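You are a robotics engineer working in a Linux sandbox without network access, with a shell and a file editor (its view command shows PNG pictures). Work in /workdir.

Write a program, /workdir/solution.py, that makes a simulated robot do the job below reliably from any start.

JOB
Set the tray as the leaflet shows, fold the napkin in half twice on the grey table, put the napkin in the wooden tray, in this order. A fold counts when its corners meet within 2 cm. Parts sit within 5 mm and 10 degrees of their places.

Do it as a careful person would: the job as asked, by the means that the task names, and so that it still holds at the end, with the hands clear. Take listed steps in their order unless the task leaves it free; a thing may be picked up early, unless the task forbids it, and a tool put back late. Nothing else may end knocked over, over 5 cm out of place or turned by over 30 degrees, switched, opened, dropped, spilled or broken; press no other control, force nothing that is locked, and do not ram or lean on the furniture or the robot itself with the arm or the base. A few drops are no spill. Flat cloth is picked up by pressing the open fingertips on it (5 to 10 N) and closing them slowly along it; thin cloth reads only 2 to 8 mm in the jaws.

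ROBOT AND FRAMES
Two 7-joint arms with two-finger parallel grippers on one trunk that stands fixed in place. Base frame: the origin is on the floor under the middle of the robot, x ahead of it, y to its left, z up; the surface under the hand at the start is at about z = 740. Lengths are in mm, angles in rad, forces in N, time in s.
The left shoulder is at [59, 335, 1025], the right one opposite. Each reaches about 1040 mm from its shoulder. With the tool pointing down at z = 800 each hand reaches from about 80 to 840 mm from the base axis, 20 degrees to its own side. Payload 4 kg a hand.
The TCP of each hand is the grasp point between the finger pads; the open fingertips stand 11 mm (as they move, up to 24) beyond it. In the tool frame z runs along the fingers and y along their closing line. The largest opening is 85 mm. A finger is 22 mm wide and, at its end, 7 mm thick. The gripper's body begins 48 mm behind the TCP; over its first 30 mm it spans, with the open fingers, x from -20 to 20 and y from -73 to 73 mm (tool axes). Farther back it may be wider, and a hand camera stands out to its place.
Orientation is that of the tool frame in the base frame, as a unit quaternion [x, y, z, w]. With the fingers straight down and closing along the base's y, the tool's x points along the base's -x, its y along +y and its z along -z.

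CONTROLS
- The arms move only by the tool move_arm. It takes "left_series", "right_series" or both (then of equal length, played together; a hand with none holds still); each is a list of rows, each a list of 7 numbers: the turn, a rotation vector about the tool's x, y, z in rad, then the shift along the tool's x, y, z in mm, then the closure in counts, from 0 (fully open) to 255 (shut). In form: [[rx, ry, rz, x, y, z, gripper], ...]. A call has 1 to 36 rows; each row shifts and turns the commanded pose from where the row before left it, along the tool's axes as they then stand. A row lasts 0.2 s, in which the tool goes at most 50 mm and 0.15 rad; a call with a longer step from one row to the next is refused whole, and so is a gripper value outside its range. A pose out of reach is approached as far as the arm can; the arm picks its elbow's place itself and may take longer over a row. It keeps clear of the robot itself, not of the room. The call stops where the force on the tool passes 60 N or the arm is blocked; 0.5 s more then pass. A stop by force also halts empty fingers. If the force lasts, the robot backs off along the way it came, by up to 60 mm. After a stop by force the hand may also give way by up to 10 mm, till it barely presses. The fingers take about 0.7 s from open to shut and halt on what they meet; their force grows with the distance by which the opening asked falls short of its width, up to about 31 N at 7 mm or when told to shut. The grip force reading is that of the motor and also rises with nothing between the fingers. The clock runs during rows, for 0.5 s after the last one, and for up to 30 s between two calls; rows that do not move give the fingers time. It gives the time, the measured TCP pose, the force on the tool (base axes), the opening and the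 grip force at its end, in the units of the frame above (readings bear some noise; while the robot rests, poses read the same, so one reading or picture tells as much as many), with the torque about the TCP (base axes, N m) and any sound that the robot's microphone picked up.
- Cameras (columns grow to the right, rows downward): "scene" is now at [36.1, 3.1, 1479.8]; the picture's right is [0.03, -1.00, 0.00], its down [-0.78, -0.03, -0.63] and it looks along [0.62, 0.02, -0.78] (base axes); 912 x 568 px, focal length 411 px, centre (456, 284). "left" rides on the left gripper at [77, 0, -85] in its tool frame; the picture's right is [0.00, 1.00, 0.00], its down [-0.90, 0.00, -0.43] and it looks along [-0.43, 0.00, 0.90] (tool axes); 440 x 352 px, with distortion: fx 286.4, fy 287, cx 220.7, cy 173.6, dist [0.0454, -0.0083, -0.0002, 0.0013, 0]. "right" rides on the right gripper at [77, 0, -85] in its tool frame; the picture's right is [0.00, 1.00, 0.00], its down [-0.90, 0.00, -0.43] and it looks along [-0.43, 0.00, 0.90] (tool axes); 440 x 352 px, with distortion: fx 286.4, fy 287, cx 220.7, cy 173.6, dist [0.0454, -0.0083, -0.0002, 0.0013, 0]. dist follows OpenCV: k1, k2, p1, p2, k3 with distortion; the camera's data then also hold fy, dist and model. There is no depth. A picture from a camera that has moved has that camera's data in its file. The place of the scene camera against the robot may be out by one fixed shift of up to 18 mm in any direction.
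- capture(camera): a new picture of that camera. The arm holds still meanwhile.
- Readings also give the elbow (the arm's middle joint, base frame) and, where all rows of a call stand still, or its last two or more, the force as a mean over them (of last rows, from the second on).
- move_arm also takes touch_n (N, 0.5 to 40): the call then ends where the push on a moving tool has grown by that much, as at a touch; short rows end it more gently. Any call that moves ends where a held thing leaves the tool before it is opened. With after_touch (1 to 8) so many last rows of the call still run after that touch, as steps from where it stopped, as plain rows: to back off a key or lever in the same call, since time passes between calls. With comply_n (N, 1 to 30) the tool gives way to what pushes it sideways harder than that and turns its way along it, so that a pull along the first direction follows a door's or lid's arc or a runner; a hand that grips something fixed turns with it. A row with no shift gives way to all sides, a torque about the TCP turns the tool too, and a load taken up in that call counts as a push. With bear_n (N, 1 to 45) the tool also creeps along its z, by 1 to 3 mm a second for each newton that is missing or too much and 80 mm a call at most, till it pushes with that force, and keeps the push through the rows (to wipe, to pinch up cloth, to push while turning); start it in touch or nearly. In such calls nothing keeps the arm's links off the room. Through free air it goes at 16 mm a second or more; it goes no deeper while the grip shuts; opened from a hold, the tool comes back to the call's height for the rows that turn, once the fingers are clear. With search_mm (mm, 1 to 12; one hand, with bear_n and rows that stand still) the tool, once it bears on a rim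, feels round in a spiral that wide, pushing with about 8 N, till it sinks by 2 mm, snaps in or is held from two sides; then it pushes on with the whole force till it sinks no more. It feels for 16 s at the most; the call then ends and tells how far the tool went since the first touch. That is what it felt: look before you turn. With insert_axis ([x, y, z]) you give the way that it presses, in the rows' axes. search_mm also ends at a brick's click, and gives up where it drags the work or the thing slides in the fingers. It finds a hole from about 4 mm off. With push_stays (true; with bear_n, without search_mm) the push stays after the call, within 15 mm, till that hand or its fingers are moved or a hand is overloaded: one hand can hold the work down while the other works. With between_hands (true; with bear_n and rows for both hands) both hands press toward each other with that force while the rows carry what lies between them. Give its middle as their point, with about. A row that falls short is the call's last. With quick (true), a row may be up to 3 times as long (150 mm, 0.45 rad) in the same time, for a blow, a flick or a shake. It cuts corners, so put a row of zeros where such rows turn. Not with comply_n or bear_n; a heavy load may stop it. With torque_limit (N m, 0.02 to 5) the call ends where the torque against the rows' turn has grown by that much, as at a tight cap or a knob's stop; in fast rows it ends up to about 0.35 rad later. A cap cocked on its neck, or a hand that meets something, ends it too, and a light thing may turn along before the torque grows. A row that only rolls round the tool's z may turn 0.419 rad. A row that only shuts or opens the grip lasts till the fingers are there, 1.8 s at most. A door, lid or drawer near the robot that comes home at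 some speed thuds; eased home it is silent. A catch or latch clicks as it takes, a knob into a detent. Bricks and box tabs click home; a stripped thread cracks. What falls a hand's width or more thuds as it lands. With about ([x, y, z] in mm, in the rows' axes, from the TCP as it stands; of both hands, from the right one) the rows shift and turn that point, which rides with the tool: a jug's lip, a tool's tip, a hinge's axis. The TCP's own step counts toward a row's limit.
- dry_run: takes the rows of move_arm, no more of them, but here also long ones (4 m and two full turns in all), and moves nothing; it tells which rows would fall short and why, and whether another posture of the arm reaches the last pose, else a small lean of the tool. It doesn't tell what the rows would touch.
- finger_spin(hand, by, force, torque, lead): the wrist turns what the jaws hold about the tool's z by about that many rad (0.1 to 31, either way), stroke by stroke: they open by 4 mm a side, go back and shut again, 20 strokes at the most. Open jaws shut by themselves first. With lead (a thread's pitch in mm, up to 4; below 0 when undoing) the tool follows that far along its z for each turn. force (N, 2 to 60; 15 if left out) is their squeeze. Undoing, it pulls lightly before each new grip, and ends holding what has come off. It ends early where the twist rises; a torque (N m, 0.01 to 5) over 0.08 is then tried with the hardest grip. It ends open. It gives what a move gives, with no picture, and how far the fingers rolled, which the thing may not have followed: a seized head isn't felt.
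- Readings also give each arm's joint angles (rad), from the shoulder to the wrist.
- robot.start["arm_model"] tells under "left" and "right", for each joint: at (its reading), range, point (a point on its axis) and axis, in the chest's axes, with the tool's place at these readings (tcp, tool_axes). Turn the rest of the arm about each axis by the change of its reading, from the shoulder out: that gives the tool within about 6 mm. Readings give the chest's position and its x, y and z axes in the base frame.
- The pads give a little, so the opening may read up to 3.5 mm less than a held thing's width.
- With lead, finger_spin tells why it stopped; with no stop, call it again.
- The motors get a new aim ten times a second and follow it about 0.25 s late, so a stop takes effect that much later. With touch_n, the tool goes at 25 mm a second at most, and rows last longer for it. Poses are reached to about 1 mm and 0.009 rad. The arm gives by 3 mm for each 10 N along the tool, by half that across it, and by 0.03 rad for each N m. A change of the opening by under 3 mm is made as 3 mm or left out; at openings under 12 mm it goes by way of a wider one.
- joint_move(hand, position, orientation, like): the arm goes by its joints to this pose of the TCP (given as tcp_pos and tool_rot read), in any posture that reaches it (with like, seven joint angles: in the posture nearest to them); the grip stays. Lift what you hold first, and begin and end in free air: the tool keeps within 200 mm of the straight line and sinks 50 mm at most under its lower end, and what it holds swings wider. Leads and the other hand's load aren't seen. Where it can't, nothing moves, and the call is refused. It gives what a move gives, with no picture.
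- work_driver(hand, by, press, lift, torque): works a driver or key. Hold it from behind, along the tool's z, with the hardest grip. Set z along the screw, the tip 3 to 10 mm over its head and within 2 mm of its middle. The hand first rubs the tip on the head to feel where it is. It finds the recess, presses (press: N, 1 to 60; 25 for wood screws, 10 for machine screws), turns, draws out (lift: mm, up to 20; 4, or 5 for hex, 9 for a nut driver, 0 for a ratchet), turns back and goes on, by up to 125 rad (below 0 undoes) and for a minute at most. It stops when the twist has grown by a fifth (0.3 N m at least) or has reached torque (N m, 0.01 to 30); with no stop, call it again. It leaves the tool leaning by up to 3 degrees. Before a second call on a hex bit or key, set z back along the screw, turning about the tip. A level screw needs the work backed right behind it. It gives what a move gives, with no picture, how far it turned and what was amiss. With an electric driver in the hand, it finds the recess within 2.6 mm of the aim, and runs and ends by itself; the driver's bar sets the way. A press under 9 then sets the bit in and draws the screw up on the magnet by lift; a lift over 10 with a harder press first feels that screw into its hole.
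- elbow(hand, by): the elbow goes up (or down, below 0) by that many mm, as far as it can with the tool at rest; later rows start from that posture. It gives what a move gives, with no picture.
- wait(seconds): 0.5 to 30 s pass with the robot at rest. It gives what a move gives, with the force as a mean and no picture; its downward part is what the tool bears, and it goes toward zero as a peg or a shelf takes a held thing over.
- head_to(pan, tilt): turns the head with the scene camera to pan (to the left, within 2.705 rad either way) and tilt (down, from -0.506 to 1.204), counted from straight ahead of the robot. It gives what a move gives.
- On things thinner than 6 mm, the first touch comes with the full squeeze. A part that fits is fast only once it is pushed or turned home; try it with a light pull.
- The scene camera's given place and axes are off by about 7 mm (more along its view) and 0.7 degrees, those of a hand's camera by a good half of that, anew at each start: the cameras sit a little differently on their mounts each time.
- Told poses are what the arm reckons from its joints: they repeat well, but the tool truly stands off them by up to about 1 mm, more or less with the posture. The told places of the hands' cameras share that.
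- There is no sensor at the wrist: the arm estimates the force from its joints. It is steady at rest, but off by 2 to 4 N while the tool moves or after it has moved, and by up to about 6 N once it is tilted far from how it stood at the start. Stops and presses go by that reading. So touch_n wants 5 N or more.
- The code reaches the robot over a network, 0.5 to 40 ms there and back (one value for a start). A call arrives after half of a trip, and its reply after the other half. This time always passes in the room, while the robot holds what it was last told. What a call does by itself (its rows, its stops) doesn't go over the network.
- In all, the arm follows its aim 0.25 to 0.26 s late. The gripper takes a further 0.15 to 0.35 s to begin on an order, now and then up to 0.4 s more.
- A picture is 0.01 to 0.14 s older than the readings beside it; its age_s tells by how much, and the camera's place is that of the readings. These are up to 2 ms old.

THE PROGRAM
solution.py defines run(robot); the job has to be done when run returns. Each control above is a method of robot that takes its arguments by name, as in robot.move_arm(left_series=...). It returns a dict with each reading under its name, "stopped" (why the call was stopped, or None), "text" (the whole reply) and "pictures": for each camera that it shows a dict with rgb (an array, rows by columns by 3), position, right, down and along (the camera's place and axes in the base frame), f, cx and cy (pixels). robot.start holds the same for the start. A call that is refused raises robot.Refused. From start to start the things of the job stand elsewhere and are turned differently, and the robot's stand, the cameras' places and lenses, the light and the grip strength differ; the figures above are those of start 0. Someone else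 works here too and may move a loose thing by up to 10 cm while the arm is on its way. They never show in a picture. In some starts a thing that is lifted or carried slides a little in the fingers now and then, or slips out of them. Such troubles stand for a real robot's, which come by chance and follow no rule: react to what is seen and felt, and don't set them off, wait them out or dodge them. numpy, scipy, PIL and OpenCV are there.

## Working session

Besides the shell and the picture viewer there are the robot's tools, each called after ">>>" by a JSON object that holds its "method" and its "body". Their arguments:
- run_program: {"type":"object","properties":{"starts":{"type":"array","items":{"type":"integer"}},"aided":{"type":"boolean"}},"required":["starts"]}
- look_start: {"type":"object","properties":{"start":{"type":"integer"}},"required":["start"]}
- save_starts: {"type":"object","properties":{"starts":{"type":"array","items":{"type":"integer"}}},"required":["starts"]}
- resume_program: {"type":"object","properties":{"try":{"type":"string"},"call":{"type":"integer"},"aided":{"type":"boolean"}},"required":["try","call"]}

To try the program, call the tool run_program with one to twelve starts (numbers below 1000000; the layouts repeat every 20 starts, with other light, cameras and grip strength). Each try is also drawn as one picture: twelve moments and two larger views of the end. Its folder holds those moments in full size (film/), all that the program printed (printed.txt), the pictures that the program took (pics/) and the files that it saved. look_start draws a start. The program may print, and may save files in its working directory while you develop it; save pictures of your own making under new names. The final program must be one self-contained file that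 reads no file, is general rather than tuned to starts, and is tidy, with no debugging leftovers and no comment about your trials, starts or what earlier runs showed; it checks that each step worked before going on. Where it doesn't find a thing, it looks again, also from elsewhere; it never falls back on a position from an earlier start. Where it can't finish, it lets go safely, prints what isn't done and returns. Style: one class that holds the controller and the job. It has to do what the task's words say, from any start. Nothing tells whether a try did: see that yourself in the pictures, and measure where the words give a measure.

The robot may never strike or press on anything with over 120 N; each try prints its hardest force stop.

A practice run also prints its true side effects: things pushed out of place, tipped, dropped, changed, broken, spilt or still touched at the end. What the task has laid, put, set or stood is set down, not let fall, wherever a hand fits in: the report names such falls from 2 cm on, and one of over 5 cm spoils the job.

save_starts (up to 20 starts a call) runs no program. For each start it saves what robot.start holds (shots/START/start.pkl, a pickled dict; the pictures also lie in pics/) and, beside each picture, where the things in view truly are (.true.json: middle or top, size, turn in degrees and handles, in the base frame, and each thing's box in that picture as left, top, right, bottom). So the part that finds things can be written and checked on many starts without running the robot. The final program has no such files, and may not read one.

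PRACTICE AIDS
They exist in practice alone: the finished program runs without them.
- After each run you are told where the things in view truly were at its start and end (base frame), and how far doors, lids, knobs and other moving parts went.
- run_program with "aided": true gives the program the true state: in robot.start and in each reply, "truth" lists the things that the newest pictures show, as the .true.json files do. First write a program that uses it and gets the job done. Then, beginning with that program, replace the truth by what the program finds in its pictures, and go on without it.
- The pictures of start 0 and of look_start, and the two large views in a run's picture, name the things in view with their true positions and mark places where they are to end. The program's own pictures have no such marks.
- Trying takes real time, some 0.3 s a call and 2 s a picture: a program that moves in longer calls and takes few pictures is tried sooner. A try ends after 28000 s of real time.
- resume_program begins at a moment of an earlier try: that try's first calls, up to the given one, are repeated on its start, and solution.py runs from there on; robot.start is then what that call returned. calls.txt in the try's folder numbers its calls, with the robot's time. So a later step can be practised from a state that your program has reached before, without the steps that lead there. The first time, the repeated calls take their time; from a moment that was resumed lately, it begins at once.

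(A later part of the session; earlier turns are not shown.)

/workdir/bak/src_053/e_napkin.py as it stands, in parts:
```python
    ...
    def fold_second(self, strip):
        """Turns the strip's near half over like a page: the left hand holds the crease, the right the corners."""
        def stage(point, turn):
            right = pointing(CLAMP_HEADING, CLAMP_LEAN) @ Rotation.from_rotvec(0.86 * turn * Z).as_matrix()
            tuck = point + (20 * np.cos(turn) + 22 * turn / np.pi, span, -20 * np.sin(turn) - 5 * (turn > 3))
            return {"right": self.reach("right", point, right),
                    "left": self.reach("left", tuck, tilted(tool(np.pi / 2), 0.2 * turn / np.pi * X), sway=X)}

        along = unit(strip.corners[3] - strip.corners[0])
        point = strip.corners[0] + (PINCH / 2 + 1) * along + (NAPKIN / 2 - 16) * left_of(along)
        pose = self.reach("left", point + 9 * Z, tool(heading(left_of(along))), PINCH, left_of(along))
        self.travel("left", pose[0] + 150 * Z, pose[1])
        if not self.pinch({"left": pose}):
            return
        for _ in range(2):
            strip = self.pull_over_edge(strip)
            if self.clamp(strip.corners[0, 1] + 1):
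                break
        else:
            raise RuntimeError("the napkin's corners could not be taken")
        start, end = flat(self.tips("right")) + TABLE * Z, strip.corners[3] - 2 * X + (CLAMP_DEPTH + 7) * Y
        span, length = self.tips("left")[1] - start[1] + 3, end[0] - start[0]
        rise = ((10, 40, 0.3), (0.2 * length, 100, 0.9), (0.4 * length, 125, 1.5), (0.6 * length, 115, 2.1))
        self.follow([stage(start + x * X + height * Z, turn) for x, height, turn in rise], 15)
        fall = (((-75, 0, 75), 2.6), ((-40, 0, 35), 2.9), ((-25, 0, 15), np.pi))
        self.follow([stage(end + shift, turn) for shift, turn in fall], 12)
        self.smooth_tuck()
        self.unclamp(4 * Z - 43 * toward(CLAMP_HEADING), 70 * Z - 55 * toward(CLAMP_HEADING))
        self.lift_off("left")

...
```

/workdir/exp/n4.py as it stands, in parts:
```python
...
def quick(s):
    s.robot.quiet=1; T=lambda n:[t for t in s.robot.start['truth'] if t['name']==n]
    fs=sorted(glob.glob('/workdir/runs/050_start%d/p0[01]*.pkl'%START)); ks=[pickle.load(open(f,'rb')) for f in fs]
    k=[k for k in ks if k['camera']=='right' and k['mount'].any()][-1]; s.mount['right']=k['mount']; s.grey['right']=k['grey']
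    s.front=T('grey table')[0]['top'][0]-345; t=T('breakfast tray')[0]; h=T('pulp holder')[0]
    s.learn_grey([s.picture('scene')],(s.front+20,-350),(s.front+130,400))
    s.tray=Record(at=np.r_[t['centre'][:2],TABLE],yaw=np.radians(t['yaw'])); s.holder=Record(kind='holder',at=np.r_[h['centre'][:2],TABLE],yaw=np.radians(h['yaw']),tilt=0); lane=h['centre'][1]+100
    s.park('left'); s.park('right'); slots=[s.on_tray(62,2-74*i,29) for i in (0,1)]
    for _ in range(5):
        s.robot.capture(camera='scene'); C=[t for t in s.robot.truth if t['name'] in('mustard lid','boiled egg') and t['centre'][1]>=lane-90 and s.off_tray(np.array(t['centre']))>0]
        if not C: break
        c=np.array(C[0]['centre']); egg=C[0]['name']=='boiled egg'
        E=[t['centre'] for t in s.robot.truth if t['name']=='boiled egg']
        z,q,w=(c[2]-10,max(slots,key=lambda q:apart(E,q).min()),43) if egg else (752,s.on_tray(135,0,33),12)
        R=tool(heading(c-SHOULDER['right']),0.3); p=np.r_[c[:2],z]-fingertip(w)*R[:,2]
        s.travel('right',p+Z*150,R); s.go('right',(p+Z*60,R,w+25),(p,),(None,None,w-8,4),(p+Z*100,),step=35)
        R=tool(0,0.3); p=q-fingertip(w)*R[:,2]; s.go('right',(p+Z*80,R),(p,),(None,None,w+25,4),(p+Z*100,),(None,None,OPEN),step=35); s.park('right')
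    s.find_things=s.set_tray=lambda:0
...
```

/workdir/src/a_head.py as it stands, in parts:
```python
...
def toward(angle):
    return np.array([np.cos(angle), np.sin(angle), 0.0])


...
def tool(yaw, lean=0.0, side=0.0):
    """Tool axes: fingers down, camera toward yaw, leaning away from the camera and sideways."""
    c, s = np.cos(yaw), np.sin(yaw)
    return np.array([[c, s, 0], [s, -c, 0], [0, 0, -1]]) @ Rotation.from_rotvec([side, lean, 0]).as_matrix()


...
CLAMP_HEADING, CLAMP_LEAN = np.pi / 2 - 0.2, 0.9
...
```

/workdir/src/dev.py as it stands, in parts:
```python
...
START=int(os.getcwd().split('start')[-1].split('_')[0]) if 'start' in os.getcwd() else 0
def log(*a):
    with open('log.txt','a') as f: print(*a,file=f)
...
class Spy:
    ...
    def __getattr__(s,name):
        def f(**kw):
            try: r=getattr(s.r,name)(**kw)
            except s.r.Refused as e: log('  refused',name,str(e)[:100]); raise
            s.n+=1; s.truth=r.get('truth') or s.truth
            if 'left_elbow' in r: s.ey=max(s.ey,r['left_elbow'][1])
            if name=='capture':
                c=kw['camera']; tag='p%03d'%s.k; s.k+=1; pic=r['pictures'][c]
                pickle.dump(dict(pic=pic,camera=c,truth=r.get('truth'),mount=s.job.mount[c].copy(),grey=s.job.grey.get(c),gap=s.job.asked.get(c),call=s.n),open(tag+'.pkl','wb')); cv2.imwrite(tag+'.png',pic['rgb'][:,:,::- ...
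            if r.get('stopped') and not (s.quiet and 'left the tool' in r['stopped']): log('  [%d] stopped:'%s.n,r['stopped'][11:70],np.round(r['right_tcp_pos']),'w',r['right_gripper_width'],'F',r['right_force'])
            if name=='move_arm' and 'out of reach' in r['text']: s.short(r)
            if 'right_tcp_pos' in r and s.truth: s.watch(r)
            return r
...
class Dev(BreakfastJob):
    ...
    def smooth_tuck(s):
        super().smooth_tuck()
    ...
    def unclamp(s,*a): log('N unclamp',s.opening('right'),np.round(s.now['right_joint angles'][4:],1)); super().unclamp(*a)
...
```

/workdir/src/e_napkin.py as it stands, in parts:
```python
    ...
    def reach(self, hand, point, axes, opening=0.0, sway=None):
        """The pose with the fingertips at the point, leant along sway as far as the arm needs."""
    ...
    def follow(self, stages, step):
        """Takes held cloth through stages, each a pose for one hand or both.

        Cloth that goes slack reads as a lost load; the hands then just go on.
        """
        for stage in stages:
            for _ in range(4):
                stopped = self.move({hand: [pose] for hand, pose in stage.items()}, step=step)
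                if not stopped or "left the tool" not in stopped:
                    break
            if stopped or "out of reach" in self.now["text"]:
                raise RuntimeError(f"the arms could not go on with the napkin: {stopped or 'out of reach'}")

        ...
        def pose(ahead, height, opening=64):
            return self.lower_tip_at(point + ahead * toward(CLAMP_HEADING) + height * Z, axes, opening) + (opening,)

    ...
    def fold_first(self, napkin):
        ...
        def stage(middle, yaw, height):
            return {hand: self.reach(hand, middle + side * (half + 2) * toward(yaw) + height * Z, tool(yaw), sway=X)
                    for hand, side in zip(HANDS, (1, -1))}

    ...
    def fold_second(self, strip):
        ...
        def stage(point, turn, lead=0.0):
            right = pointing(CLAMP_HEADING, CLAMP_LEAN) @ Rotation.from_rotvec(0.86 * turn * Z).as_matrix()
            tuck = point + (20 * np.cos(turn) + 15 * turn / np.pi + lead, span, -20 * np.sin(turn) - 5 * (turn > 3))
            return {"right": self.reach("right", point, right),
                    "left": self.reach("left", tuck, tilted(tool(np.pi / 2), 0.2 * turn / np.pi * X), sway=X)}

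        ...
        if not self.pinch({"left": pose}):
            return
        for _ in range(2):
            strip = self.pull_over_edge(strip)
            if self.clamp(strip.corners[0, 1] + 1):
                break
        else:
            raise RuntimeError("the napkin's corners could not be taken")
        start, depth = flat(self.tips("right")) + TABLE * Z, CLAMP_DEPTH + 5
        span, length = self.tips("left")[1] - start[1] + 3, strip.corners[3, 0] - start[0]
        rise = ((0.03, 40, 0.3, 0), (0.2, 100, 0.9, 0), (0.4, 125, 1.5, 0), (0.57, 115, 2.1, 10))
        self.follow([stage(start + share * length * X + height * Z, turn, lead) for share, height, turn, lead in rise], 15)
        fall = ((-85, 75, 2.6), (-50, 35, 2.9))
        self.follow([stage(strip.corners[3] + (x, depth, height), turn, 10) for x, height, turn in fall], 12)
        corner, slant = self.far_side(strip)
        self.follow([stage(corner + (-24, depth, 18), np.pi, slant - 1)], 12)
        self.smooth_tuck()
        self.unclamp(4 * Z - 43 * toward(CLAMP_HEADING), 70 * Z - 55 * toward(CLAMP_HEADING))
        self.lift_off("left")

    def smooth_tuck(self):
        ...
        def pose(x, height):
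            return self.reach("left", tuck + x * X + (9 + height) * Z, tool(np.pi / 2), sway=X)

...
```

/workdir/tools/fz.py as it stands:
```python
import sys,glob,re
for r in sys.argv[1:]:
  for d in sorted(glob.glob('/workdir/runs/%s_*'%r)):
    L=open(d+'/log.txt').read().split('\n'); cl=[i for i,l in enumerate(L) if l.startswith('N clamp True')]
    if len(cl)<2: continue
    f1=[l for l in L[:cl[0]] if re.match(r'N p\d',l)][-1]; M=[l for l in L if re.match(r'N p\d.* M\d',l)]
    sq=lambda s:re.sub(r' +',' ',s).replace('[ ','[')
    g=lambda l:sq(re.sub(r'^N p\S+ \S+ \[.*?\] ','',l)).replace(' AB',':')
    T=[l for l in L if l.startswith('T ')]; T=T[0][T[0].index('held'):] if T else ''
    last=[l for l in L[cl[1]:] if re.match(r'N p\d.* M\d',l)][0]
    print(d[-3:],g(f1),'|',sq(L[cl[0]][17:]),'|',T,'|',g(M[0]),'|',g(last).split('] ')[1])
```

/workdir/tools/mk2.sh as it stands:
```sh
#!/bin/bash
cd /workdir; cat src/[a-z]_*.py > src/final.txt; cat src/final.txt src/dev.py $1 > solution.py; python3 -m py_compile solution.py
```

>>> {"method": "run_program", "body": {"starts": [252,253,254,255,256,257,258,259,260,261,262,263], "aided": true}}

```text
start 252: the program ran to its end; ended at 636 s after 327 calls; force stops 0; side effects: none; picture: runs/058_start252/film.png
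truly, at the start (base frame, mm): breakfast tray middle [616.0, -148.0, 751.0], turned -91.0 degrees; egg cup middle [341.0, -107.0, 758.0], turned 84.0 degrees; boiled egg middle [366.0, 189.0, 768.0], turned 38.0 degrees; egg cup middle [444.0, -159.0, 758.0], turned 91.0 degrees; boiled egg middle [440.0, -83.0, 772.0], turned 96.0 degrees; egg spoon middle [404.0, -214.0, 748.0], turned -88.0 degrees; egg spoon middle [410.0, -295.0, 748.0], turned -116.0 degrees; salt pot middle [348.0, -380.0, 768.0], turned -77.0 degrees; pepper pot middle [404.0, -379.0, 768.0], turned -15.0 degrees; mustard pot middle [536.0, -391.0, 757.0], turned 106.0 degrees; mustard lid middle [374.0, 94.0, 754.0], turned 9.0 degrees; napkin middle [592.0, 283.0, 740.0], its own corners [[413.0, 415.0, 741.0], [460.0, 116.0, 741.0], [761.0, 157.0, 741.0], [714.0, 456.0, 741.0]], 100% lying open; grey table top [647.0, 34.0, 740.0], turned 90.0 degrees; wooden tray top [618.0, -68.0, 748.0], turned -91.0 degrees; pulp holder middle [436.0, -46.0, 749.0], turned 96.0 degrees
truly, at the end (base frame, mm): breakfast tray middle [616.0, -148.0, 751.0], turned -91.0 degrees; egg cup middle [617.0, -210.0, 770.0], turned 49.0 degrees; boiled egg middle [616.0, -211.0, 796.0], turned -13.0 degrees; egg cup middle [545.0, -209.0, 770.0], turned 57.0 degrees; boiled egg middle [545.0, -209.0, 796.0], turned 78.0 degrees; mustard lid middle [693.0, -300.0, 793.0], turned -45.0 degrees; napkin middle [611.0, -64.0, 751.0], its own corners [[545.0, 14.0, 750.0], [547.0, 16.0, 750.0], [548.0, 11.0, 749.0], [554.0, 11.0, 749.0]], 27% lying open; grey table top [647.0, 34.0, 740.0], turned 90.0 degrees; wooden tray top [618.0, -68.0, 748.0], turned -91.0 degrees

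start 253: the program ran to its end; ended at 464 s after 243 calls; force stops 0; side effects: none; picture: runs/058_start253/film.png
truly, at the start (base frame, mm): breakfast tray middle [659.0, -137.0, 751.0], turned -92.0 degrees; egg cup middle [403.0, -153.0, 758.0], turned 93.0 degrees; boiled egg middle [409.0, 40.0, 772.0], turned 85.0 degrees; egg cup middle [490.0, -140.0, 758.0], turned 89.0 degrees; boiled egg middle [403.0, -33.0, 772.0], turned 85.0 degrees; egg spoon middle [460.0, -214.0, 748.0], turned -100.0 degrees; egg spoon middle [458.0, -293.0, 748.0], turned -97.0 degrees; salt pot middle [453.0, -369.0, 768.0], turned -73.0 degrees; pepper pot middle [386.0, -405.0, 768.0], turned -19.0 degrees; mustard pot middle [603.0, -385.0, 757.0], turned -42.0 degrees; mustard lid middle [401.0, 203.0, 754.0], turned -108.0 degrees; napkin middle [605.0, 246.0, 740.0], its own corners [[455.0, 410.0, 741.0], [442.0, 108.0, 741.0], [745.0, 89.0, 741.0], [758.0, 391.0, 741.0]], 100% lying open; grey table top [697.0, 34.0, 740.0], turned 90.0 degrees; wooden tray top [661.0, -57.0, 748.0], turned -92.0 degrees; pulp holder middle [406.0, 3.0, 749.0], turned 85.0 degrees
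truly, at the end (base frame, mm): breakfast tray middle [659.0, -137.0, 751.0], turned -92.0 degrees; boiled egg middle [584.0, -198.0, 796.0], turned 59.0 degrees; boiled egg middle [660.0, -200.0, 796.0], turned 51.0 degrees; mustard lid middle [733.0, -290.0, 793.0], turned -168.0 degrees; napkin middle [513.0, 194.0, 742.0], its own corners [[352.0, 124.0, 741.0], [359.0, 124.0, 742.0], [661.0, 118.0, 742.0], [656.0, 124.0, 741.0]], 53% lying open; wooden tray top [661.0, -57.0, 748.0], turned -92.0 degrees
Not done: folding the napkin, putting the napkin in the tray (the arms could not go on with the napkin: stopped in row 2 (left hand): the arm was blocked (upper arm on something outside); the commanded pose is now the measured one).

start 254: the program ran to its end; ended at 840 s after 412 calls; force stops 0; side effects: none; picture: runs/058_start254/film.png
truly, at the start (base frame, mm): breakfast tray middle [710.0, -150.0, 751.0], turned -94.0 degrees; egg cup middle [421.0, -44.0, 758.0], turned 157.0 degrees; boiled egg middle [520.0, 32.0, 772.0], turned 84.0 degrees; egg cup middle [506.0, -146.0, 758.0], turned 106.0 degrees; boiled egg middle [513.0, -42.0, 772.0], turned 84.0 degrees; egg spoon middle [471.0, -210.0, 748.0], turned -97.0 degrees; egg spoon middle [495.0, -264.0, 748.0], turned -88.0 degrees; salt pot middle [434.0, -386.0, 768.0], turned 130.0 degrees; pepper pot middle [460.0, -316.0, 768.0], turned 122.0 degrees; mustard pot middle [520.0, -330.0, 757.0], turned 90.0 degrees; mustard lid middle [477.0, 215.0, 754.0], turned -40.0 degrees; napkin middle [686.0, 256.0, 740.0], its own corners [[531.0, 415.0, 741.0], [528.0, 113.0, 741.0], [832.0, 104.0, 741.0], [834.0, 406.0, 741.0]], 100% lying open; grey table top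 [747.0, 34.0, 740.0], turned 90.0 degrees; wooden tray top [716.0, -71.0, 748.0], turned -94.0 degrees; pulp holder middle [517.0, -5.0, 749.0], turned 84.0 degrees
truly, at the end (base frame, mm): breakfast tray middle [710.0, -150.0, 751.0], turned -94.0 degrees; egg cup middle [707.0, -212.0, 770.0], turned 122.0 degrees; boiled egg middle [635.0, -206.0, 796.0], turned 58.0 degrees; boiled egg middle [707.0, -212.0, 796.0], turned -3.0 degrees; mustard lid middle [775.0, -306.0, 793.0], turned -92.0 degrees; napkin middle [721.0, -67.0, 752.0], its own corners [[656.0, 17.0, 749.0], [651.0, 14.0, 749.0], [665.0, 8.0, 749.0], [670.0, 8.0, 749.0]], 27% lying open; grey table top [747.0, 34.0, 740.0], turned 90.0 degrees; wooden tray top [716.0, -70.0, 748.0], turned -94.0 degrees

start 255: the program ran to its end; ended at 613 s after 314 calls; force stops 0; side effects: none; picture: runs/058_start255/film.png
truly, at the start (base frame, mm): breakfast tray middle [598.0, -92.0, 751.0], turned -87.0 degrees; egg cup middle [389.0, -93.0, 758.0], turned 67.0 degrees; boiled egg middle [389.0, 59.0, 772.0], turned 88.0 degrees; egg cup middle [349.0, -324.0, 758.0], turned -102.0 degrees; boiled egg middle [387.0, -15.0, 772.0], turned 88.0 degrees; egg spoon middle [399.0, -179.0, 748.0], turned -98.0 degrees; egg spoon middle [316.0, -219.0, 748.0], turned 178.0 degrees; salt pot middle [597.0, -337.0, 768.0], turned 112.0 degrees; pepper pot middle [376.0, -244.0, 768.0], turned 87.0 degrees; mustard pot middle [433.0, -279.0, 757.0], turned -72.0 degrees; mustard lid middle [333.0, 150.0, 754.0], turned -107.0 degrees; napkin middle [551.0, 303.0, 740.0], its own corners [[372.0, 434.0, 741.0], [419.0, 136.0, 741.0], [720.0, 177.0, 741.0], [673.0,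 475.0, 741.0]], 100% lying open; grey table top [647.0, 84.0, 740.0], turned 90.0 degrees; wooden tray top [594.0, -12.0, 748.0], turned -87.0 degrees; pulp holder middle [388.0, 22.0, 749.0], turned 88.0 degrees; breakfast leaflet middle [868.0, -111.0, 873.0], turned -91.0 degrees
truly, at the end (base frame, mm): breakfast tray middle [598.0, -92.0, 751.0], turned -87.0 degrees; boiled egg middle [603.0, -155.0, 796.0], turned 53.0 degrees; boiled egg middle [530.0, -157.0, 796.0], turned 62.0 degrees; napkin middle [590.0, -5.0, 752.0], its own corners [[515.0, 61.0, 751.0], [518.0, 60.0, 750.0], [521.0, 69.0, 750.0], [527.0, 71.0, 749.0]], 27% lying open; grey table top [647.0, 84.0, 740.0], turned 90.0 degrees; wooden tray top [594.0, -12.0, 748.0], turned -87.0 degrees

start 256: the program ran to its end; ended at 573 s after 290 calls; force stops 0; side effects: none; picture: runs/058_start256/film.png
truly, at the start (base frame, mm): breakfast tray middle [698.0, -54.0, 751.0], turned -91.0 degrees; egg cup middle [444.0, -41.0, 758.0], turned 100.0 degrees; boiled egg middle [459.0, 116.0, 772.0], turned 84.0 degrees; egg cup middle [537.0, -56.0, 758.0], turned 96.0 degrees; boiled egg middle [451.0, 43.0, 772.0], turned 84.0 degrees; egg spoon middle [468.0, -117.0, 748.0], turned -97.0 degrees; egg spoon middle [495.0, -165.0, 748.0], turned -88.0 degrees; salt pot middle [444.0, -211.0, 768.0], turned -84.0 degrees; pepper pot middle [501.0, -278.0, 768.0], turned 13.0 degrees; mustard pot middle [599.0, -297.0, 757.0], turned -131.0 degrees; mustard lid middle [449.0, 274.0, 754.0], turned 3.0 degrees; napkin middle [682.0, 334.0, 740.0], its own corners [[546.0, 509.0, 741.0], [508.0, 209.0, 741.0], [809.0, 166.0, 741.0], [847.0, 466.0, 741.0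]], 100% lying open; grey table top [747.0, 134.0, 740.0], turned 90.0 degrees; wooden tray top [699.0, 26.0, 748.0], turned -91.0 degrees; pulp holder middle [455.0, 79.0, 749.0], turned 84.0 degrees; breakfast leaflet middle [932.0, 9.0, 873.0], turned -89.0 degrees
truly, at the end (base frame, mm): breakfast tray middle [698.0, -53.0, 751.0], turned -91.0 degrees; egg cup middle [699.0, -115.0, 770.0], turned 83.0 degrees; boiled egg middle [625.0, -114.0, 796.0], turned 49.0 degrees; egg cup middle [626.0, -115.0, 770.0], turned 86.0 degrees; boiled egg middle [698.0, -115.0, 796.0], turned 58.0 degrees; mustard lid middle [773.0, -205.0, 793.0], turned -49.0 degrees; napkin middle [564.0, 259.0, 742.0], its own corners [[403.0, 187.0, 741.0], [412.0, 188.0, 742.0], [713.0, 186.0, 742.0], [707.0, 189.0, 741.0]], 52% lying open; grey table top [747.0, 134.0, 740.0], turned 90.0 degrees
Not done: folding the napkin, putting the napkin in the tray (the arms could not go on with the napkin: out of reach).

start 257: the program ran to its end; ended at 677 s after 337 calls; force stops 0; side effects: none; picture: runs/058_start257/film.png
truly, at the start (base frame, mm): breakfast tray middle [722.0, -145.0, 751.0], turned -88.0 degrees; egg cup middle [541.0, -78.0, 758.0], turned 63.0 degrees; boiled egg middle [456.0, 61.0, 772.0], turned 94.0 degrees; egg cup middle [485.0, -376.0, 758.0], turned -67.0 degrees; boiled egg middle [460.0, -91.0, 768.0], turned -125.0 degrees; egg spoon middle [511.0, -180.0, 748.0], turned -95.0 degrees; egg spoon middle [528.0, -271.0, 748.0], turned -102.0 degrees; salt pot middle [555.0, -339.0, 768.0], turned 70.0 degrees; pepper pot middle [441.0, -313.0, 768.0], turned 86.0 degrees; mustard pot middle [671.0, -387.0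, 757.0], turned 81.0 degrees; mustard lid middle [459.0, 150.0, 754.0], turned -66.0 degrees; napkin middle [691.0, 238.0, 740.0], its own corners [[545.0, 406.0, 741.0], [525.0, 104.0, 741.0], [828.0, 78.0, 741.0], [848.0, 379.0, 741.0]], 100% lying open; grey table top [747.0, 34.0, 740.0], turned 90.0 degrees; wooden tray top [719.0, -65.0, 748.0], turned -88.0 degrees; pulp holder middle [458.0, 24.0, 749.0], turned 94.0 degrees
truly, at the end (base frame, mm): breakfast tray middle [722.0, -145.0, 751.0], turned -88.0 degrees; egg cup middle [726.0, -208.0, 770.0], turned 46.0 degrees; boiled egg middle [726.0, -208.0, 796.0], turned 60.0 degrees; boiled egg middle [651.0, -210.0, 796.0], turned -151.0 degrees; egg spoon middle [691.0, -264.0, 760.0], turned -88.0 degrees; mustard lid middle [804.0, -292.0, 793.0], turned -118.0 degrees; napkin middle [718.0, -62.0, 752.0], its own corners [[645.0, 10.0, 751.0], [646.0, 7.0, 750.0], [647.0, 11.0, 749.0], [652.0, 12.0, 749.0]], 26% lying open; grey table top [747.0, 34.0, 740.0], turned 90.0 degrees

start 258: the program ran to its end; ended at 754 s after 376 calls; force stops 0; side effects: none; picture: runs/058_start258/film.png
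truly, at the start (base frame, mm): breakfast tray middle [679.0, -93.0, 751.0], turned -85.0 degrees; egg cup middle [377.0, -107.0, 758.0], turned -8.0 degrees; boiled egg middle [415.0, 56.0, 772.0], turned 108.0 degrees; egg cup middle [453.0, -108.0, 758.0], turned 83.0 degrees; boiled egg middle [438.0, -14.0, 772.0], turned 108.0 degrees; egg spoon middle [437.0, -170.0, 748.0], turned -89.0 degrees; egg spoon middle [438.0, -238.0, 748.0], turned -87.0 degrees; salt pot middle [383.0, -324.0, 768.0], turned 156.0 degrees; pepper pot middle [501.0, -287.0, 768.0], turned 113.0 degrees; mustard pot middle [491.0, -350.0, 757.0], turned 139.0 degrees; mustard lid middle [405.0, 136.0, 754.0], turned -88.0 degrees; napkin middle [637.0, 301.0, 740.0], its own corners [[497.0, 474.0, 741.0], [466.0, 173.0, 741.0], [768.0, 136.0, 741.0], [799.0, 436.0, 741.0]], 100% lying open; grey table top [697.0, 84.0, 740.0], turned 90.0 degrees; wooden tray top [672.0, -13.0, 748.0], turned -85.0 degrees; pulp holder middle [426.0, 21.0, 749.0], turned 108.0 degrees; breakfast leaflet middle [924.0, -60.0, 873.0], turned -90.0 degrees
truly, at the end (base frame, mm): breakfast tray middle [679.0, -93.0, 751.0], turned -85.0 degrees; boiled egg middle [613.0, -162.0, 796.0], turned 74.0 degrees; boiled egg middle [688.0, -155.0, 796.0], turned 73.0 degrees; mustard lid middle [769.0, -235.0, 793.0], turned -131.0 degrees; napkin middle [663.0, -16.0, 751.0], its own corners [[596.0, 57.0, 751.0], [594.0, 56.0, 750.0], [592.0, 57.0, 749.0], [595.0, 58.0, 749.0]], 27% lying open; wooden tray top [672.0, -13.0, 748.0], turned -85.0 degrees

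start 259: the program ran to its end; ended at 758 s after 366 calls; force stops 0; side effects: none; picture: runs/058_start259/film.png
truly, at the start (base frame, mm): breakfast tray middle [723.0, -129.0, 751.0], turned -90.0 degrees; egg cup middle [469.0, -70.0, 758.0], turned 69.0 degrees; boiled egg middle [472.0, 190.0, 768.0], turned 94.0 degrees; egg cup middle [554.0, -150.0, 758.0], turned 64.0 degrees; boiled egg middle [552.0, -62.0, 772.0], turned 93.0 degrees; egg spoon middle [475.0, -221.0, 748.0], turned -92.0 degrees; egg spoon middle [649.0, -410.0, 748.0], turned -166.0 degrees; salt pot middle [530.0, -282.0, 768.0], turned 95.0 degrees; pepper pot middle [465.0, -319.0, 768.0], turned -1.0 degrees; mustard pot middle [528.0, -342.0, 757.0], turned 144.0 degrees; mustard lid middle [474.0, 105.0, 754.0], turned 82.0 degrees; napkin middle [706.0, 262.0, 740.0], its own corners [[578.0, 443.0, 741.0], [528.0, 145.0, 741.0], [827.0, 89.0, 741.0], [877.0, 387.0, 741.0]], 100% lying open; grey table top [747.0, 34.0, 740.0], turned 90.0 degrees; wooden tray top [724.0, -49.0, 748.0], turned -90.0 degrees; pulp holder middle [550.0, -25.0, 749.0], turned 93.0 degrees
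truly, at the end (base frame, mm): breakfast tray middle [723.0, -129.0, 751.0], turned -90.0 degrees; egg cup middle [650.0, -189.0, 770.0], turned 47.0 degrees; boiled egg middle [723.0, -191.0, 796.0], turned 52.0 degrees; boiled egg middle [649.0, -189.0, 796.0], turned 85.0 degrees; mustard lid middle [802.0, -279.0, 793.0], turned 40.0 degrees; napkin middle [721.0, -48.0, 752.0], its own corners [[656.0, 29.0, 751.0], [658.0, 27.0, 750.0], [652.0, 28.0, 749.0], [657.0, 29.0, 749.0]], 28% lying open; wooden tray top [724.0, -49.0, 748.0], turned -90.0 degrees

start 260: the program ran to its end; ended at 715 s after 350 calls; force stops 0; side effects: none; picture: runs/058_start260/film.png
truly, at the start (base frame, mm): breakfast tray middle [717.0, -252.0, 751.0], turned 100.0 degrees; egg cup middle [463.0, -141.0, 758.0], turned 90.0 degrees; boiled egg middle [499.0, 12.0, 772.0], turned 90.0 degrees; egg cup middle [531.0, -154.0, 758.0], turned 90.0 degrees; boiled egg middle [499.0, -62.0, 772.0], turned 90.0 degrees; egg spoon middle [493.0, -227.0, 748.0], turned -84.0 degrees; egg spoon middle [472.0, -289.0, 748.0], turned 102.0 degrees; salt pot middle [469.0, -373.0, 768.0], turned -24.0 degrees; pepper pot middle [415.0, -359.0, 768.0], turned 13.0 degrees; mustard pot middle [536.0, -371.0, 757.0], turned -4.0 degrees; mustard lid middle [480.0, 159.0, 754.0], turned 70.0 degrees; napkin middle [710.0, 268.0, 740.0], its own corners [[528.0, 395.0, 741.0], [582.0, 97.0, 741.0], [882.0, 146.0, 741.0], [828.0, 443.0, 741.0]], 100% lying open; grey table top [747.0, 34.0, 740.0], turned 90.0 degrees; wooden tray top [731.0, -331.0, 748.0], turned 100.0 degrees; pulp holder middle [499.0, -25.0, 749.0], turned 90.0 degrees
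truly, at the end (base frame, mm): breakfast tray middle [717.0, -252.0, 751.0], turned 100.0 degrees; egg cup middle [704.0, -192.0, 770.0], turned 73.0 degrees; boiled egg middle [704.0, -191.0, 796.0], turned 64.0 degrees; egg cup middle [777.0, -179.0, 770.0], turned 81.0 degrees; boiled egg middle [777.0, -179.0, 796.0], turned 63.0 degrees; egg spoon middle [730.0, -130.0, 760.0], turned 100.0 degrees; mustard lid middle [615.0, -119.0, 793.0], turned 35.0 degrees; napkin middle [728.0, -326.0, 751.0], its own corners [[646.0, -262.0, 750.0], [646.0, -265.0, 750.0], [654.0, -265.0, 749.0], [656.0, -262.0, 749.0]], 26% lying open; grey table top [747.0, 34.0, 740.0], turned 90.0 degrees

start 261: the program ran to its end; ended at 718 s after 359 calls; force stops 0; side effects: none; picture: runs/058_start261/film.png
truly, at the start (base frame, mm): breakfast tray middle [617.0, -150.0, 751.0], turned -84.0 degrees; egg cup middle [313.0, -157.0, 758.0], turned -179.0 degrees; boiled egg middle [379.0, 13.0, 772.0], turned 82.0 degrees; egg cup middle [415.0, -150.0, 758.0], turned -52.0 degrees; boiled egg middle [375.0, 215.0, 768.0], turned -179.0 degrees; egg spoon middle [311.0, -405.0, 748.0], turned 0.0 degrees; egg spoon middle [369.0, -254.0, 748.0], turned 91.0 degrees; salt pot middle [442.0, -372.0, 768.0], turned -102.0 degrees; pepper pot middle [362.0, -354.0, 768.0], turned 79.0 degrees; mustard pot middle [426.0, -319.0, 757.0], turned 95.0 degrees; mustard lid middle [357.0, 143.0, 754.0], turned -23.0 degrees; napkin middle [594.0, 258.0, 740.0], its own corners [[428.0, 405.0, 741.0], [447.0, 103.0, 741.0], [750.0, 117.0, 741.0], [731.0, 419.0, 741.0]], 100% lying open; grey table top [647.0, 34.0, 740.0], turned 90.0 degrees; wooden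 tray top [608.0, -70.0, 748.0], turned -84.0 degrees; pulp holder middle [374.0, -24.0, 749.0], turned 82.0 degrees
truly, at the end (base frame, mm): breakfast tray middle [617.0, -150.0, 751.0], turned -84.0 degrees; napkin middle [602.0, -72.0, 751.0], its own corners [[532.0, -2.0, 751.0], [531.0, -3.0, 750.0], [528.0, -1.0, 749.0], [533.0, 0.0, 749.0]], 27% lying open; grey table top [647.0, 34.0, 740.0], turned 90.0 degrees

start 262: the program ran to its end; ended at 777 s after 364 calls; force stops 0; side effects: none; picture: runs/058_start262/film.png
truly, at the start (base frame, mm): breakfast tray middle [723.0, -246.0, 751.0], turned 87.0 degrees; egg cup middle [459.0, -159.0, 758.0], turned 90.0 degrees; boiled egg middle [490.0, -4.0, 772.0], turned 68.0 degrees; egg cup middle [531.0, -153.0, 758.0], turned 90.0 degrees; boiled egg middle [662.0, 8.0, 768.0], turned 123.0 degrees; egg spoon middle [497.0, -217.0, 748.0], turned -89.0 degrees; egg spoon middle [479.0, -279.0, 748.0], turned -95.0 degrees; salt pot middle [550.0, -377.0, 768.0], turned 169.0 degrees; pepper pot middle [434.0, -357.0, 768.0], turned 46.0 degrees; mustard pot middle [491.0, -345.0, 757.0], turned 95.0 degrees; mustard lid middle [473.0, 147.0, 754.0], turned 60.0 degrees; napkin middle [712.0, 258.0, 740.0], its own corners [[587.0, 441.0, 741.0], [533.0, 143.0, 741.0], [830.0, 83.0, 741.0], [885.0, 381.0, 741.0]], 100% lying open; grey table top [747.0, 34.0, 740.0], turned 90.0 degrees; wooden tray top [719.0, -326.0, 748.0], turned 87.0 degrees; pulp holder middle [476.0, -38.0, 749.0], turned 68.0 degrees
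truly, at the end (base frame, mm): breakfast tray middle [723.0, -246.0, 751.0], turned 87.0 degrees; egg cup middle [724.0, -185.0, 770.0], turned 63.0 degrees; boiled egg middle [799.0, -190.0, 796.0], turned 43.0 degrees; egg cup middle [798.0, -190.0, 770.0], turned 82.0 degrees; boiled egg middle [724.0, -185.0, 796.0], turned 106.0 degrees; mustard lid middle [656.0, -93.0, 793.0], turned 44.0 degrees; napkin middle [712.0, -322.0, 751.0], its own corners [[651.0, -238.0, 750.0], [655.0, -236.0, 750.0], [657.0, -242.0, 749.0], [661.0, -243.0, 748.0]], 27% lying open; grey table top [747.0, 34.0, 740.0], turned 90.0 degrees

start 263: the program ran to its end; ended at 670 s after 337 calls; force stops 0; side effects: none; picture: runs/058_start263/film.png
truly, at the start (base frame, mm): breakfast tray middle [603.0, -129.0, 751.0], turned -91.0 degrees; egg cup middle [537.0, -404.0, 758.0], turned 169.0 degrees; boiled egg middle [355.0, 156.0, 768.0], turned 179.0 degrees; egg cup middle [406.0, -152.0, 758.0], turned 102.0 degrees; boiled egg middle [369.0, -68.0, 772.0], turned 92.0 degrees; egg spoon middle [354.0, -217.0, 748.0], turned 82.0 degrees; egg spoon middle [395.0, -264.0, 748.0], turned -88.0 degrees; salt pot middle [369.0, -375.0, 768.0], turned -112.0 degrees; pepper pot middle [370.0, -316.0, 768.0], turned -131.0 degrees; mustard pot middle [435.0, -346.0, 757.0], turned -53.0 degrees; mustard lid middle [302.0, 87.0, 754.0], turned -159.0 degrees; napkin middle [601.0, 273.0, 740.0], its own corners [[424.0, 407.0, 741.0], [466.0, 108.0, 741.0], [768.0, 144.0, 741.0], [726.0, 444.0, 741.0]], 100% lying open; grey table top [647.0, 34.0, 740.0], turned 90.0 degrees; wooden tray top [604.0, -49.0, 748.0], turned -91.0 degrees; pulp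 holder middle [368.0, -31.0, 749.0], turned 92.0 degrees; breakfast leaflet middle [853.0, -160.0, 873.0], turned -87.0 degrees
truly, at the end (base frame, mm): breakfast tray middle [603.0, -129.0, 751.0], turned -91.0 degrees; napkin middle [600.0, -41.0, 752.0], its own corners [[539.0, 36.0, 751.0], [542.0, 35.0, 750.0], [538.0, 39.0, 749.0], [542.0, 39.0, 749.0]], 27% lying open; grey table top [647.0, 34.0, 740.0], turned 90.0 degrees; wooden tray top [604.0, -49.0, 748.0], turned -91.0 degrees
```

```bash
cd /workdir; for s in 253 256; do echo == $s; sed -n '/napkin front/,$p' runs/058_start$s/log.txt | cut -c1-230; done; python3 tools/cz.py 058; grep -h CHECK runs/058_*/log.txt | cut -c6- | sed 's/shaker/sh/g'; python3 tools/fz.py 058 | cut -d'|' -f1,4 | sed -E 's/^([0-9]+) .*m[0-9],[0-9] /\1/' | tr '\n' ';'
```

```text
== 253
[212] napkin front 351.0
N p55 f0 [249 248] -0.07 [303 303 300 300] 
N pinch True 2.0 2.0
  [234] stopped: row 2 (left hand): the arm was blocked (upper arm on someth [369. 274. 817.] w 30.0 F [-0.2, -0.5, 0.5]
real 752 clock 452.9 calls 238
== 256
[249] napkin front 401.5
N p63 f0 [277 336] -0.15 [303 303 300 300] 
N p64 f0 [172 319] 0.10 [303 304 301 300] 
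N pinch True 2.5 2.0
  [281] SHORT ['right(row 3: the arm would meet the other arm; short by 7.0 mm and 0.035 rad)']
real 918 clock 563.1 calls 285
058 252 M13 a -1,  8 c -3 | M13 a -2,  9 c -2 | M10 a -5,  3 c  1
058 254 M15 a -6,  9 c -3 | M17 a-11,  8 c -4 | M20 a-15,  7 c -4
058 255 M18 a 10, -3 c  8 | M 9 a -3, -5 c 10 | M16 a -8,-10 c 14
058 257 M16 a  9,  3 c  4 | M 8 a -2,  1 c  7 | M 8 a -4, -3 c 10
058 258 M 7 a  3,  3 c  8 | M 6 a  2,  3 c 10 | M 4 a  2, -1 c 15
058 259 M14 a  9,  5 c  8 | M 9 a  5,  4 c 12 | M 6 a  3,  0 c 16
058 260 M 9 a -3,  3 c -3 | M15 a-10,  5 c  0 | M10 a -9,  1 c  4
058 261 M 6 a  4,  2 c  6 | M 6 a  2,  2 c 10 | M 5 a  1, -2 c 14
058 262 M13 a -4,  6 c -4 | M16 a -7,  9 c -2 | M11 a -7,  4 c  0
058 263 M15 a  9,  1 c  9 | M 8 a  3, -1 c 14 | M 6 a  1, -3 c 18
mean [12.5  2.8  3.7  3.  10.7 -2.3  3.3  5.5  9.6 -4.2 -0.3  9. ] 
sd [3.8 5.8 3.2 5.1 3.9 5.3 4.3 6.4 4.7 5.3 4.4 7.2]
[12.22  0.85 -0.88] 1.8
 p52 sh 0.62 sh 0.65 lid 0.68 egg 0.72 egg 0.74 spoon 0.72 spoon 0.76 []
 p52 sh 0.58 sh 0.59 lid 0.68 egg 0.61 egg 0.76 spoon 0.73 spoon 0.78 []
 p67 sh 0.65 sh 0.67 lid 0.69 egg 0.64 egg 0.77 spoon 0.77 spoon 0.76 []
 p52 sh 0.64 sh 0.67 lid 0.68 egg 0.68 egg 0.78 spoon 0.70 spoon 0.74 []
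 p60 sh 0.62 sh 0.66 lid 0.69 egg 0.69 egg 0.78 spoon 0.75 spoon 0.77 []
 p52 sh 0.63 sh 0.65 lid 0.73 egg 0.62 egg 0.78 spoon 0.72 spoon 0.75 []
 p63 sh 0.63 sh 0.65 lid 0.68 egg 0.66 egg 0.77 spoon 0.72 spoon 0.75 []
 p60 sh 0.65 sh 0.65 lid 0.67 egg 0.67 egg 0.78 spoon 0.75 spoon 0.77 []
 p54 sh 0.64 sh 0.64 lid 0.74 egg 0.69 egg 0.82 spoon 0.71 spoon 0.76 []
 p54 sh 0.62 sh 0.66 lid 0.67 egg 0.64 egg 0.77 spoon 0.72 spoon 0.78 []
 p59 sh 0.62 sh 0.60 lid 0.71 egg 0.70 egg 0.76 spoon 0.75 spoon 0.77 []
 p52 sh 0.63 sh 0.66 lid 0.65 egg 0.64 egg 0.76 spoon 0.67 spoon 0.75 []
252| -0.39 [149 150 161 156] M12:-2,-8 ;254| -0.22 [146 151 161 155] M15:4,-10 ;255| -0.19 [145 151 167 158] M17:-9,4 ;257| -0.14 [148 150 166 152] M16:-9,-2 ;258| -0.20 [154 150 165 152] M6:-4,-2 ;259| -0.17 [154 152 166 154] M14:-10,-4 ;260| -0.05 [142 149 166 152] M8:2,-4 ;261| -0.21 [155 148 165 153] M6:-4,-2 ;262| -0.40 [148 150 160 153] M13:2,-8 ;263| -0.18 [153 153 166 152] M14:-9,1 ;
```

View /workdir/runs/058_start253/film.png

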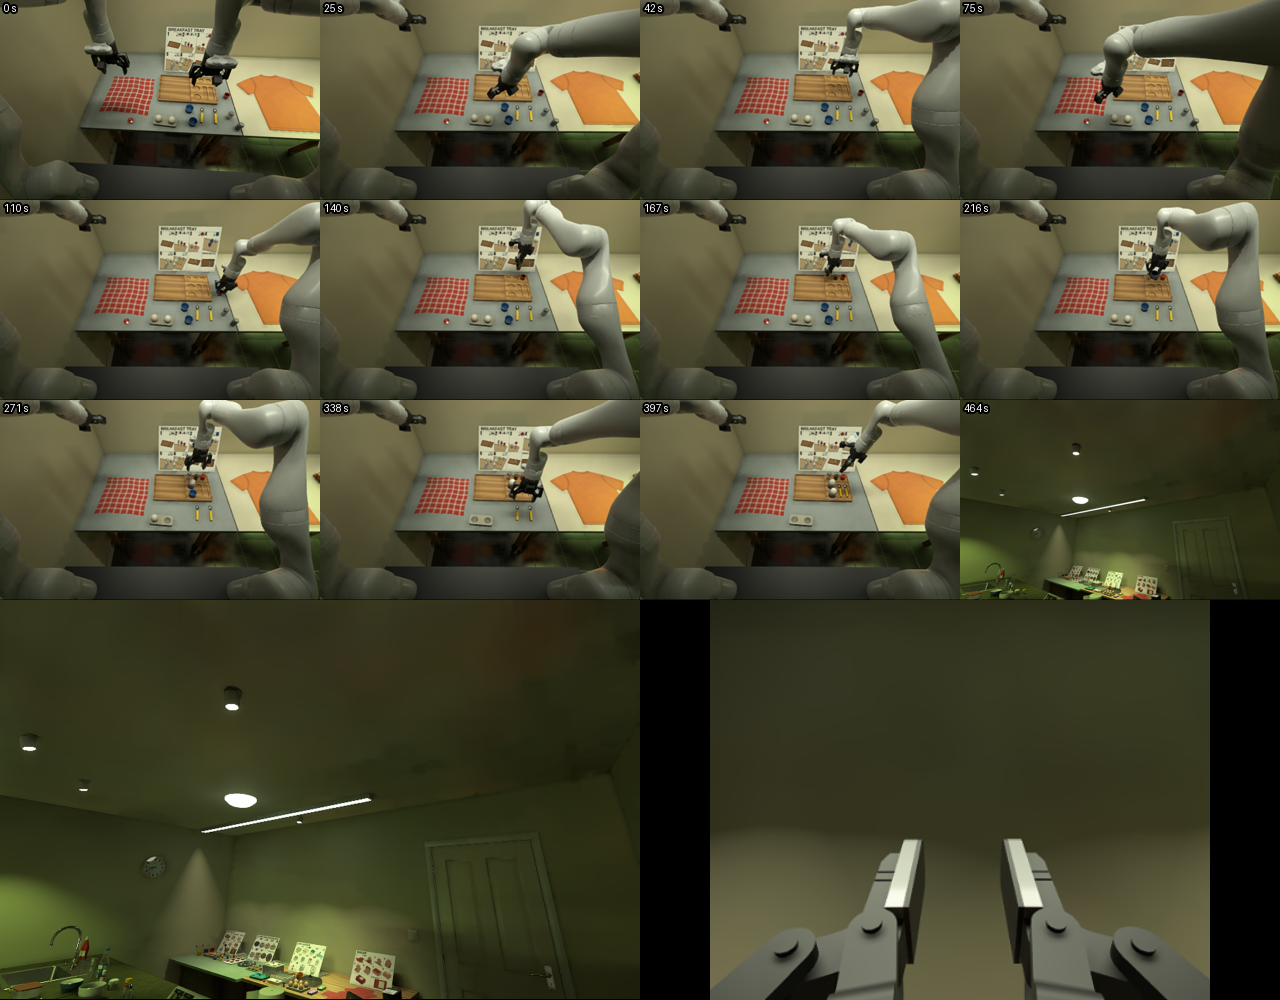

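```bash
cd /workdir; python3 - <<'E'
p='src/e_napkin.py'; s=open(p).read()
s=s.replace('''            return {hand: self.reach(hand, middle + side * (half + 2) * toward(yaw) + height * Z, tool(yaw), sway=X)
''','''            return {hand: self.reach(hand, middle + side * (half + 2) * toward(yaw) + height * Z, tool(yaw))
''')
s=s.replace('''            if stopped or "out of reach" in self.now["text"]:
''','''            if stopped or max(np.linalg.norm(self.pose(hand)[0] - pose[0]) for hand, pose in stage.items()) > 20:
''')
s=s.replace("CLAMP_DEPTH + 5\n","CLAMP_DEPTH + 7\n").replace("(0.57, 115, 2.1, 10)","(0.565, 115, 2.1, 12)").replace("((-85, 75, 2.6), (-50, 35, 2.9))","((-87, 75, 2.6), (-52, 35, 2.9))").replace("turn, 10) for x, height, turn in fall","turn, 12) for x, height, turn in fall").replace("(-24, depth, 18), np.pi, slant - 1)","(-24, depth, 17), np.pi, slant - 2)")
s=s.replace('''        self.smooth_tuck()
        self.unclamp(4 * Z - 43 * toward(CLAMP_HEADING), 70 * Z - 55 * toward(CLAMP_HEADING))
''','''        self.unclamp(4 * Z - 43 * toward(CLAMP_HEADING), 70 * Z - 55 * toward(CLAMP_HEADING))
        self.smooth_tuck()
''')
open(p,'w').write(s)
p='src/dev.py'; s=open(p).read()
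s=s.replace("            if 'left_elbow' in r: s.ey=max(s.ey,r['left_elbow'][1])\n","""            if 'left_elbow' in r:
                s.ey=max(s.ey,r['left_elbow'][1])
                if r['left_elbow'][1]>365 and name!='capture': log('EY',s.n,name[:5],*[np.round(r[k]).astype(int).tolist() for k in('left_elbow','left_tcp_pos','right_tcp_pos')],np.round(r['left_joint angles'],1).tolist())
""")
open(p,'w').write(s)
s=open('exp/n4.py').read()
s=s.replace("runs/050_start%d/p0[01]*.pkl'%START","runs/05[08]_start%d/p0[01]*.pkl'%START"); open('exp/n4.py','w').write(s)
E
tools/mk2.sh "exp/n4.py"
```

```text
(no output)
```

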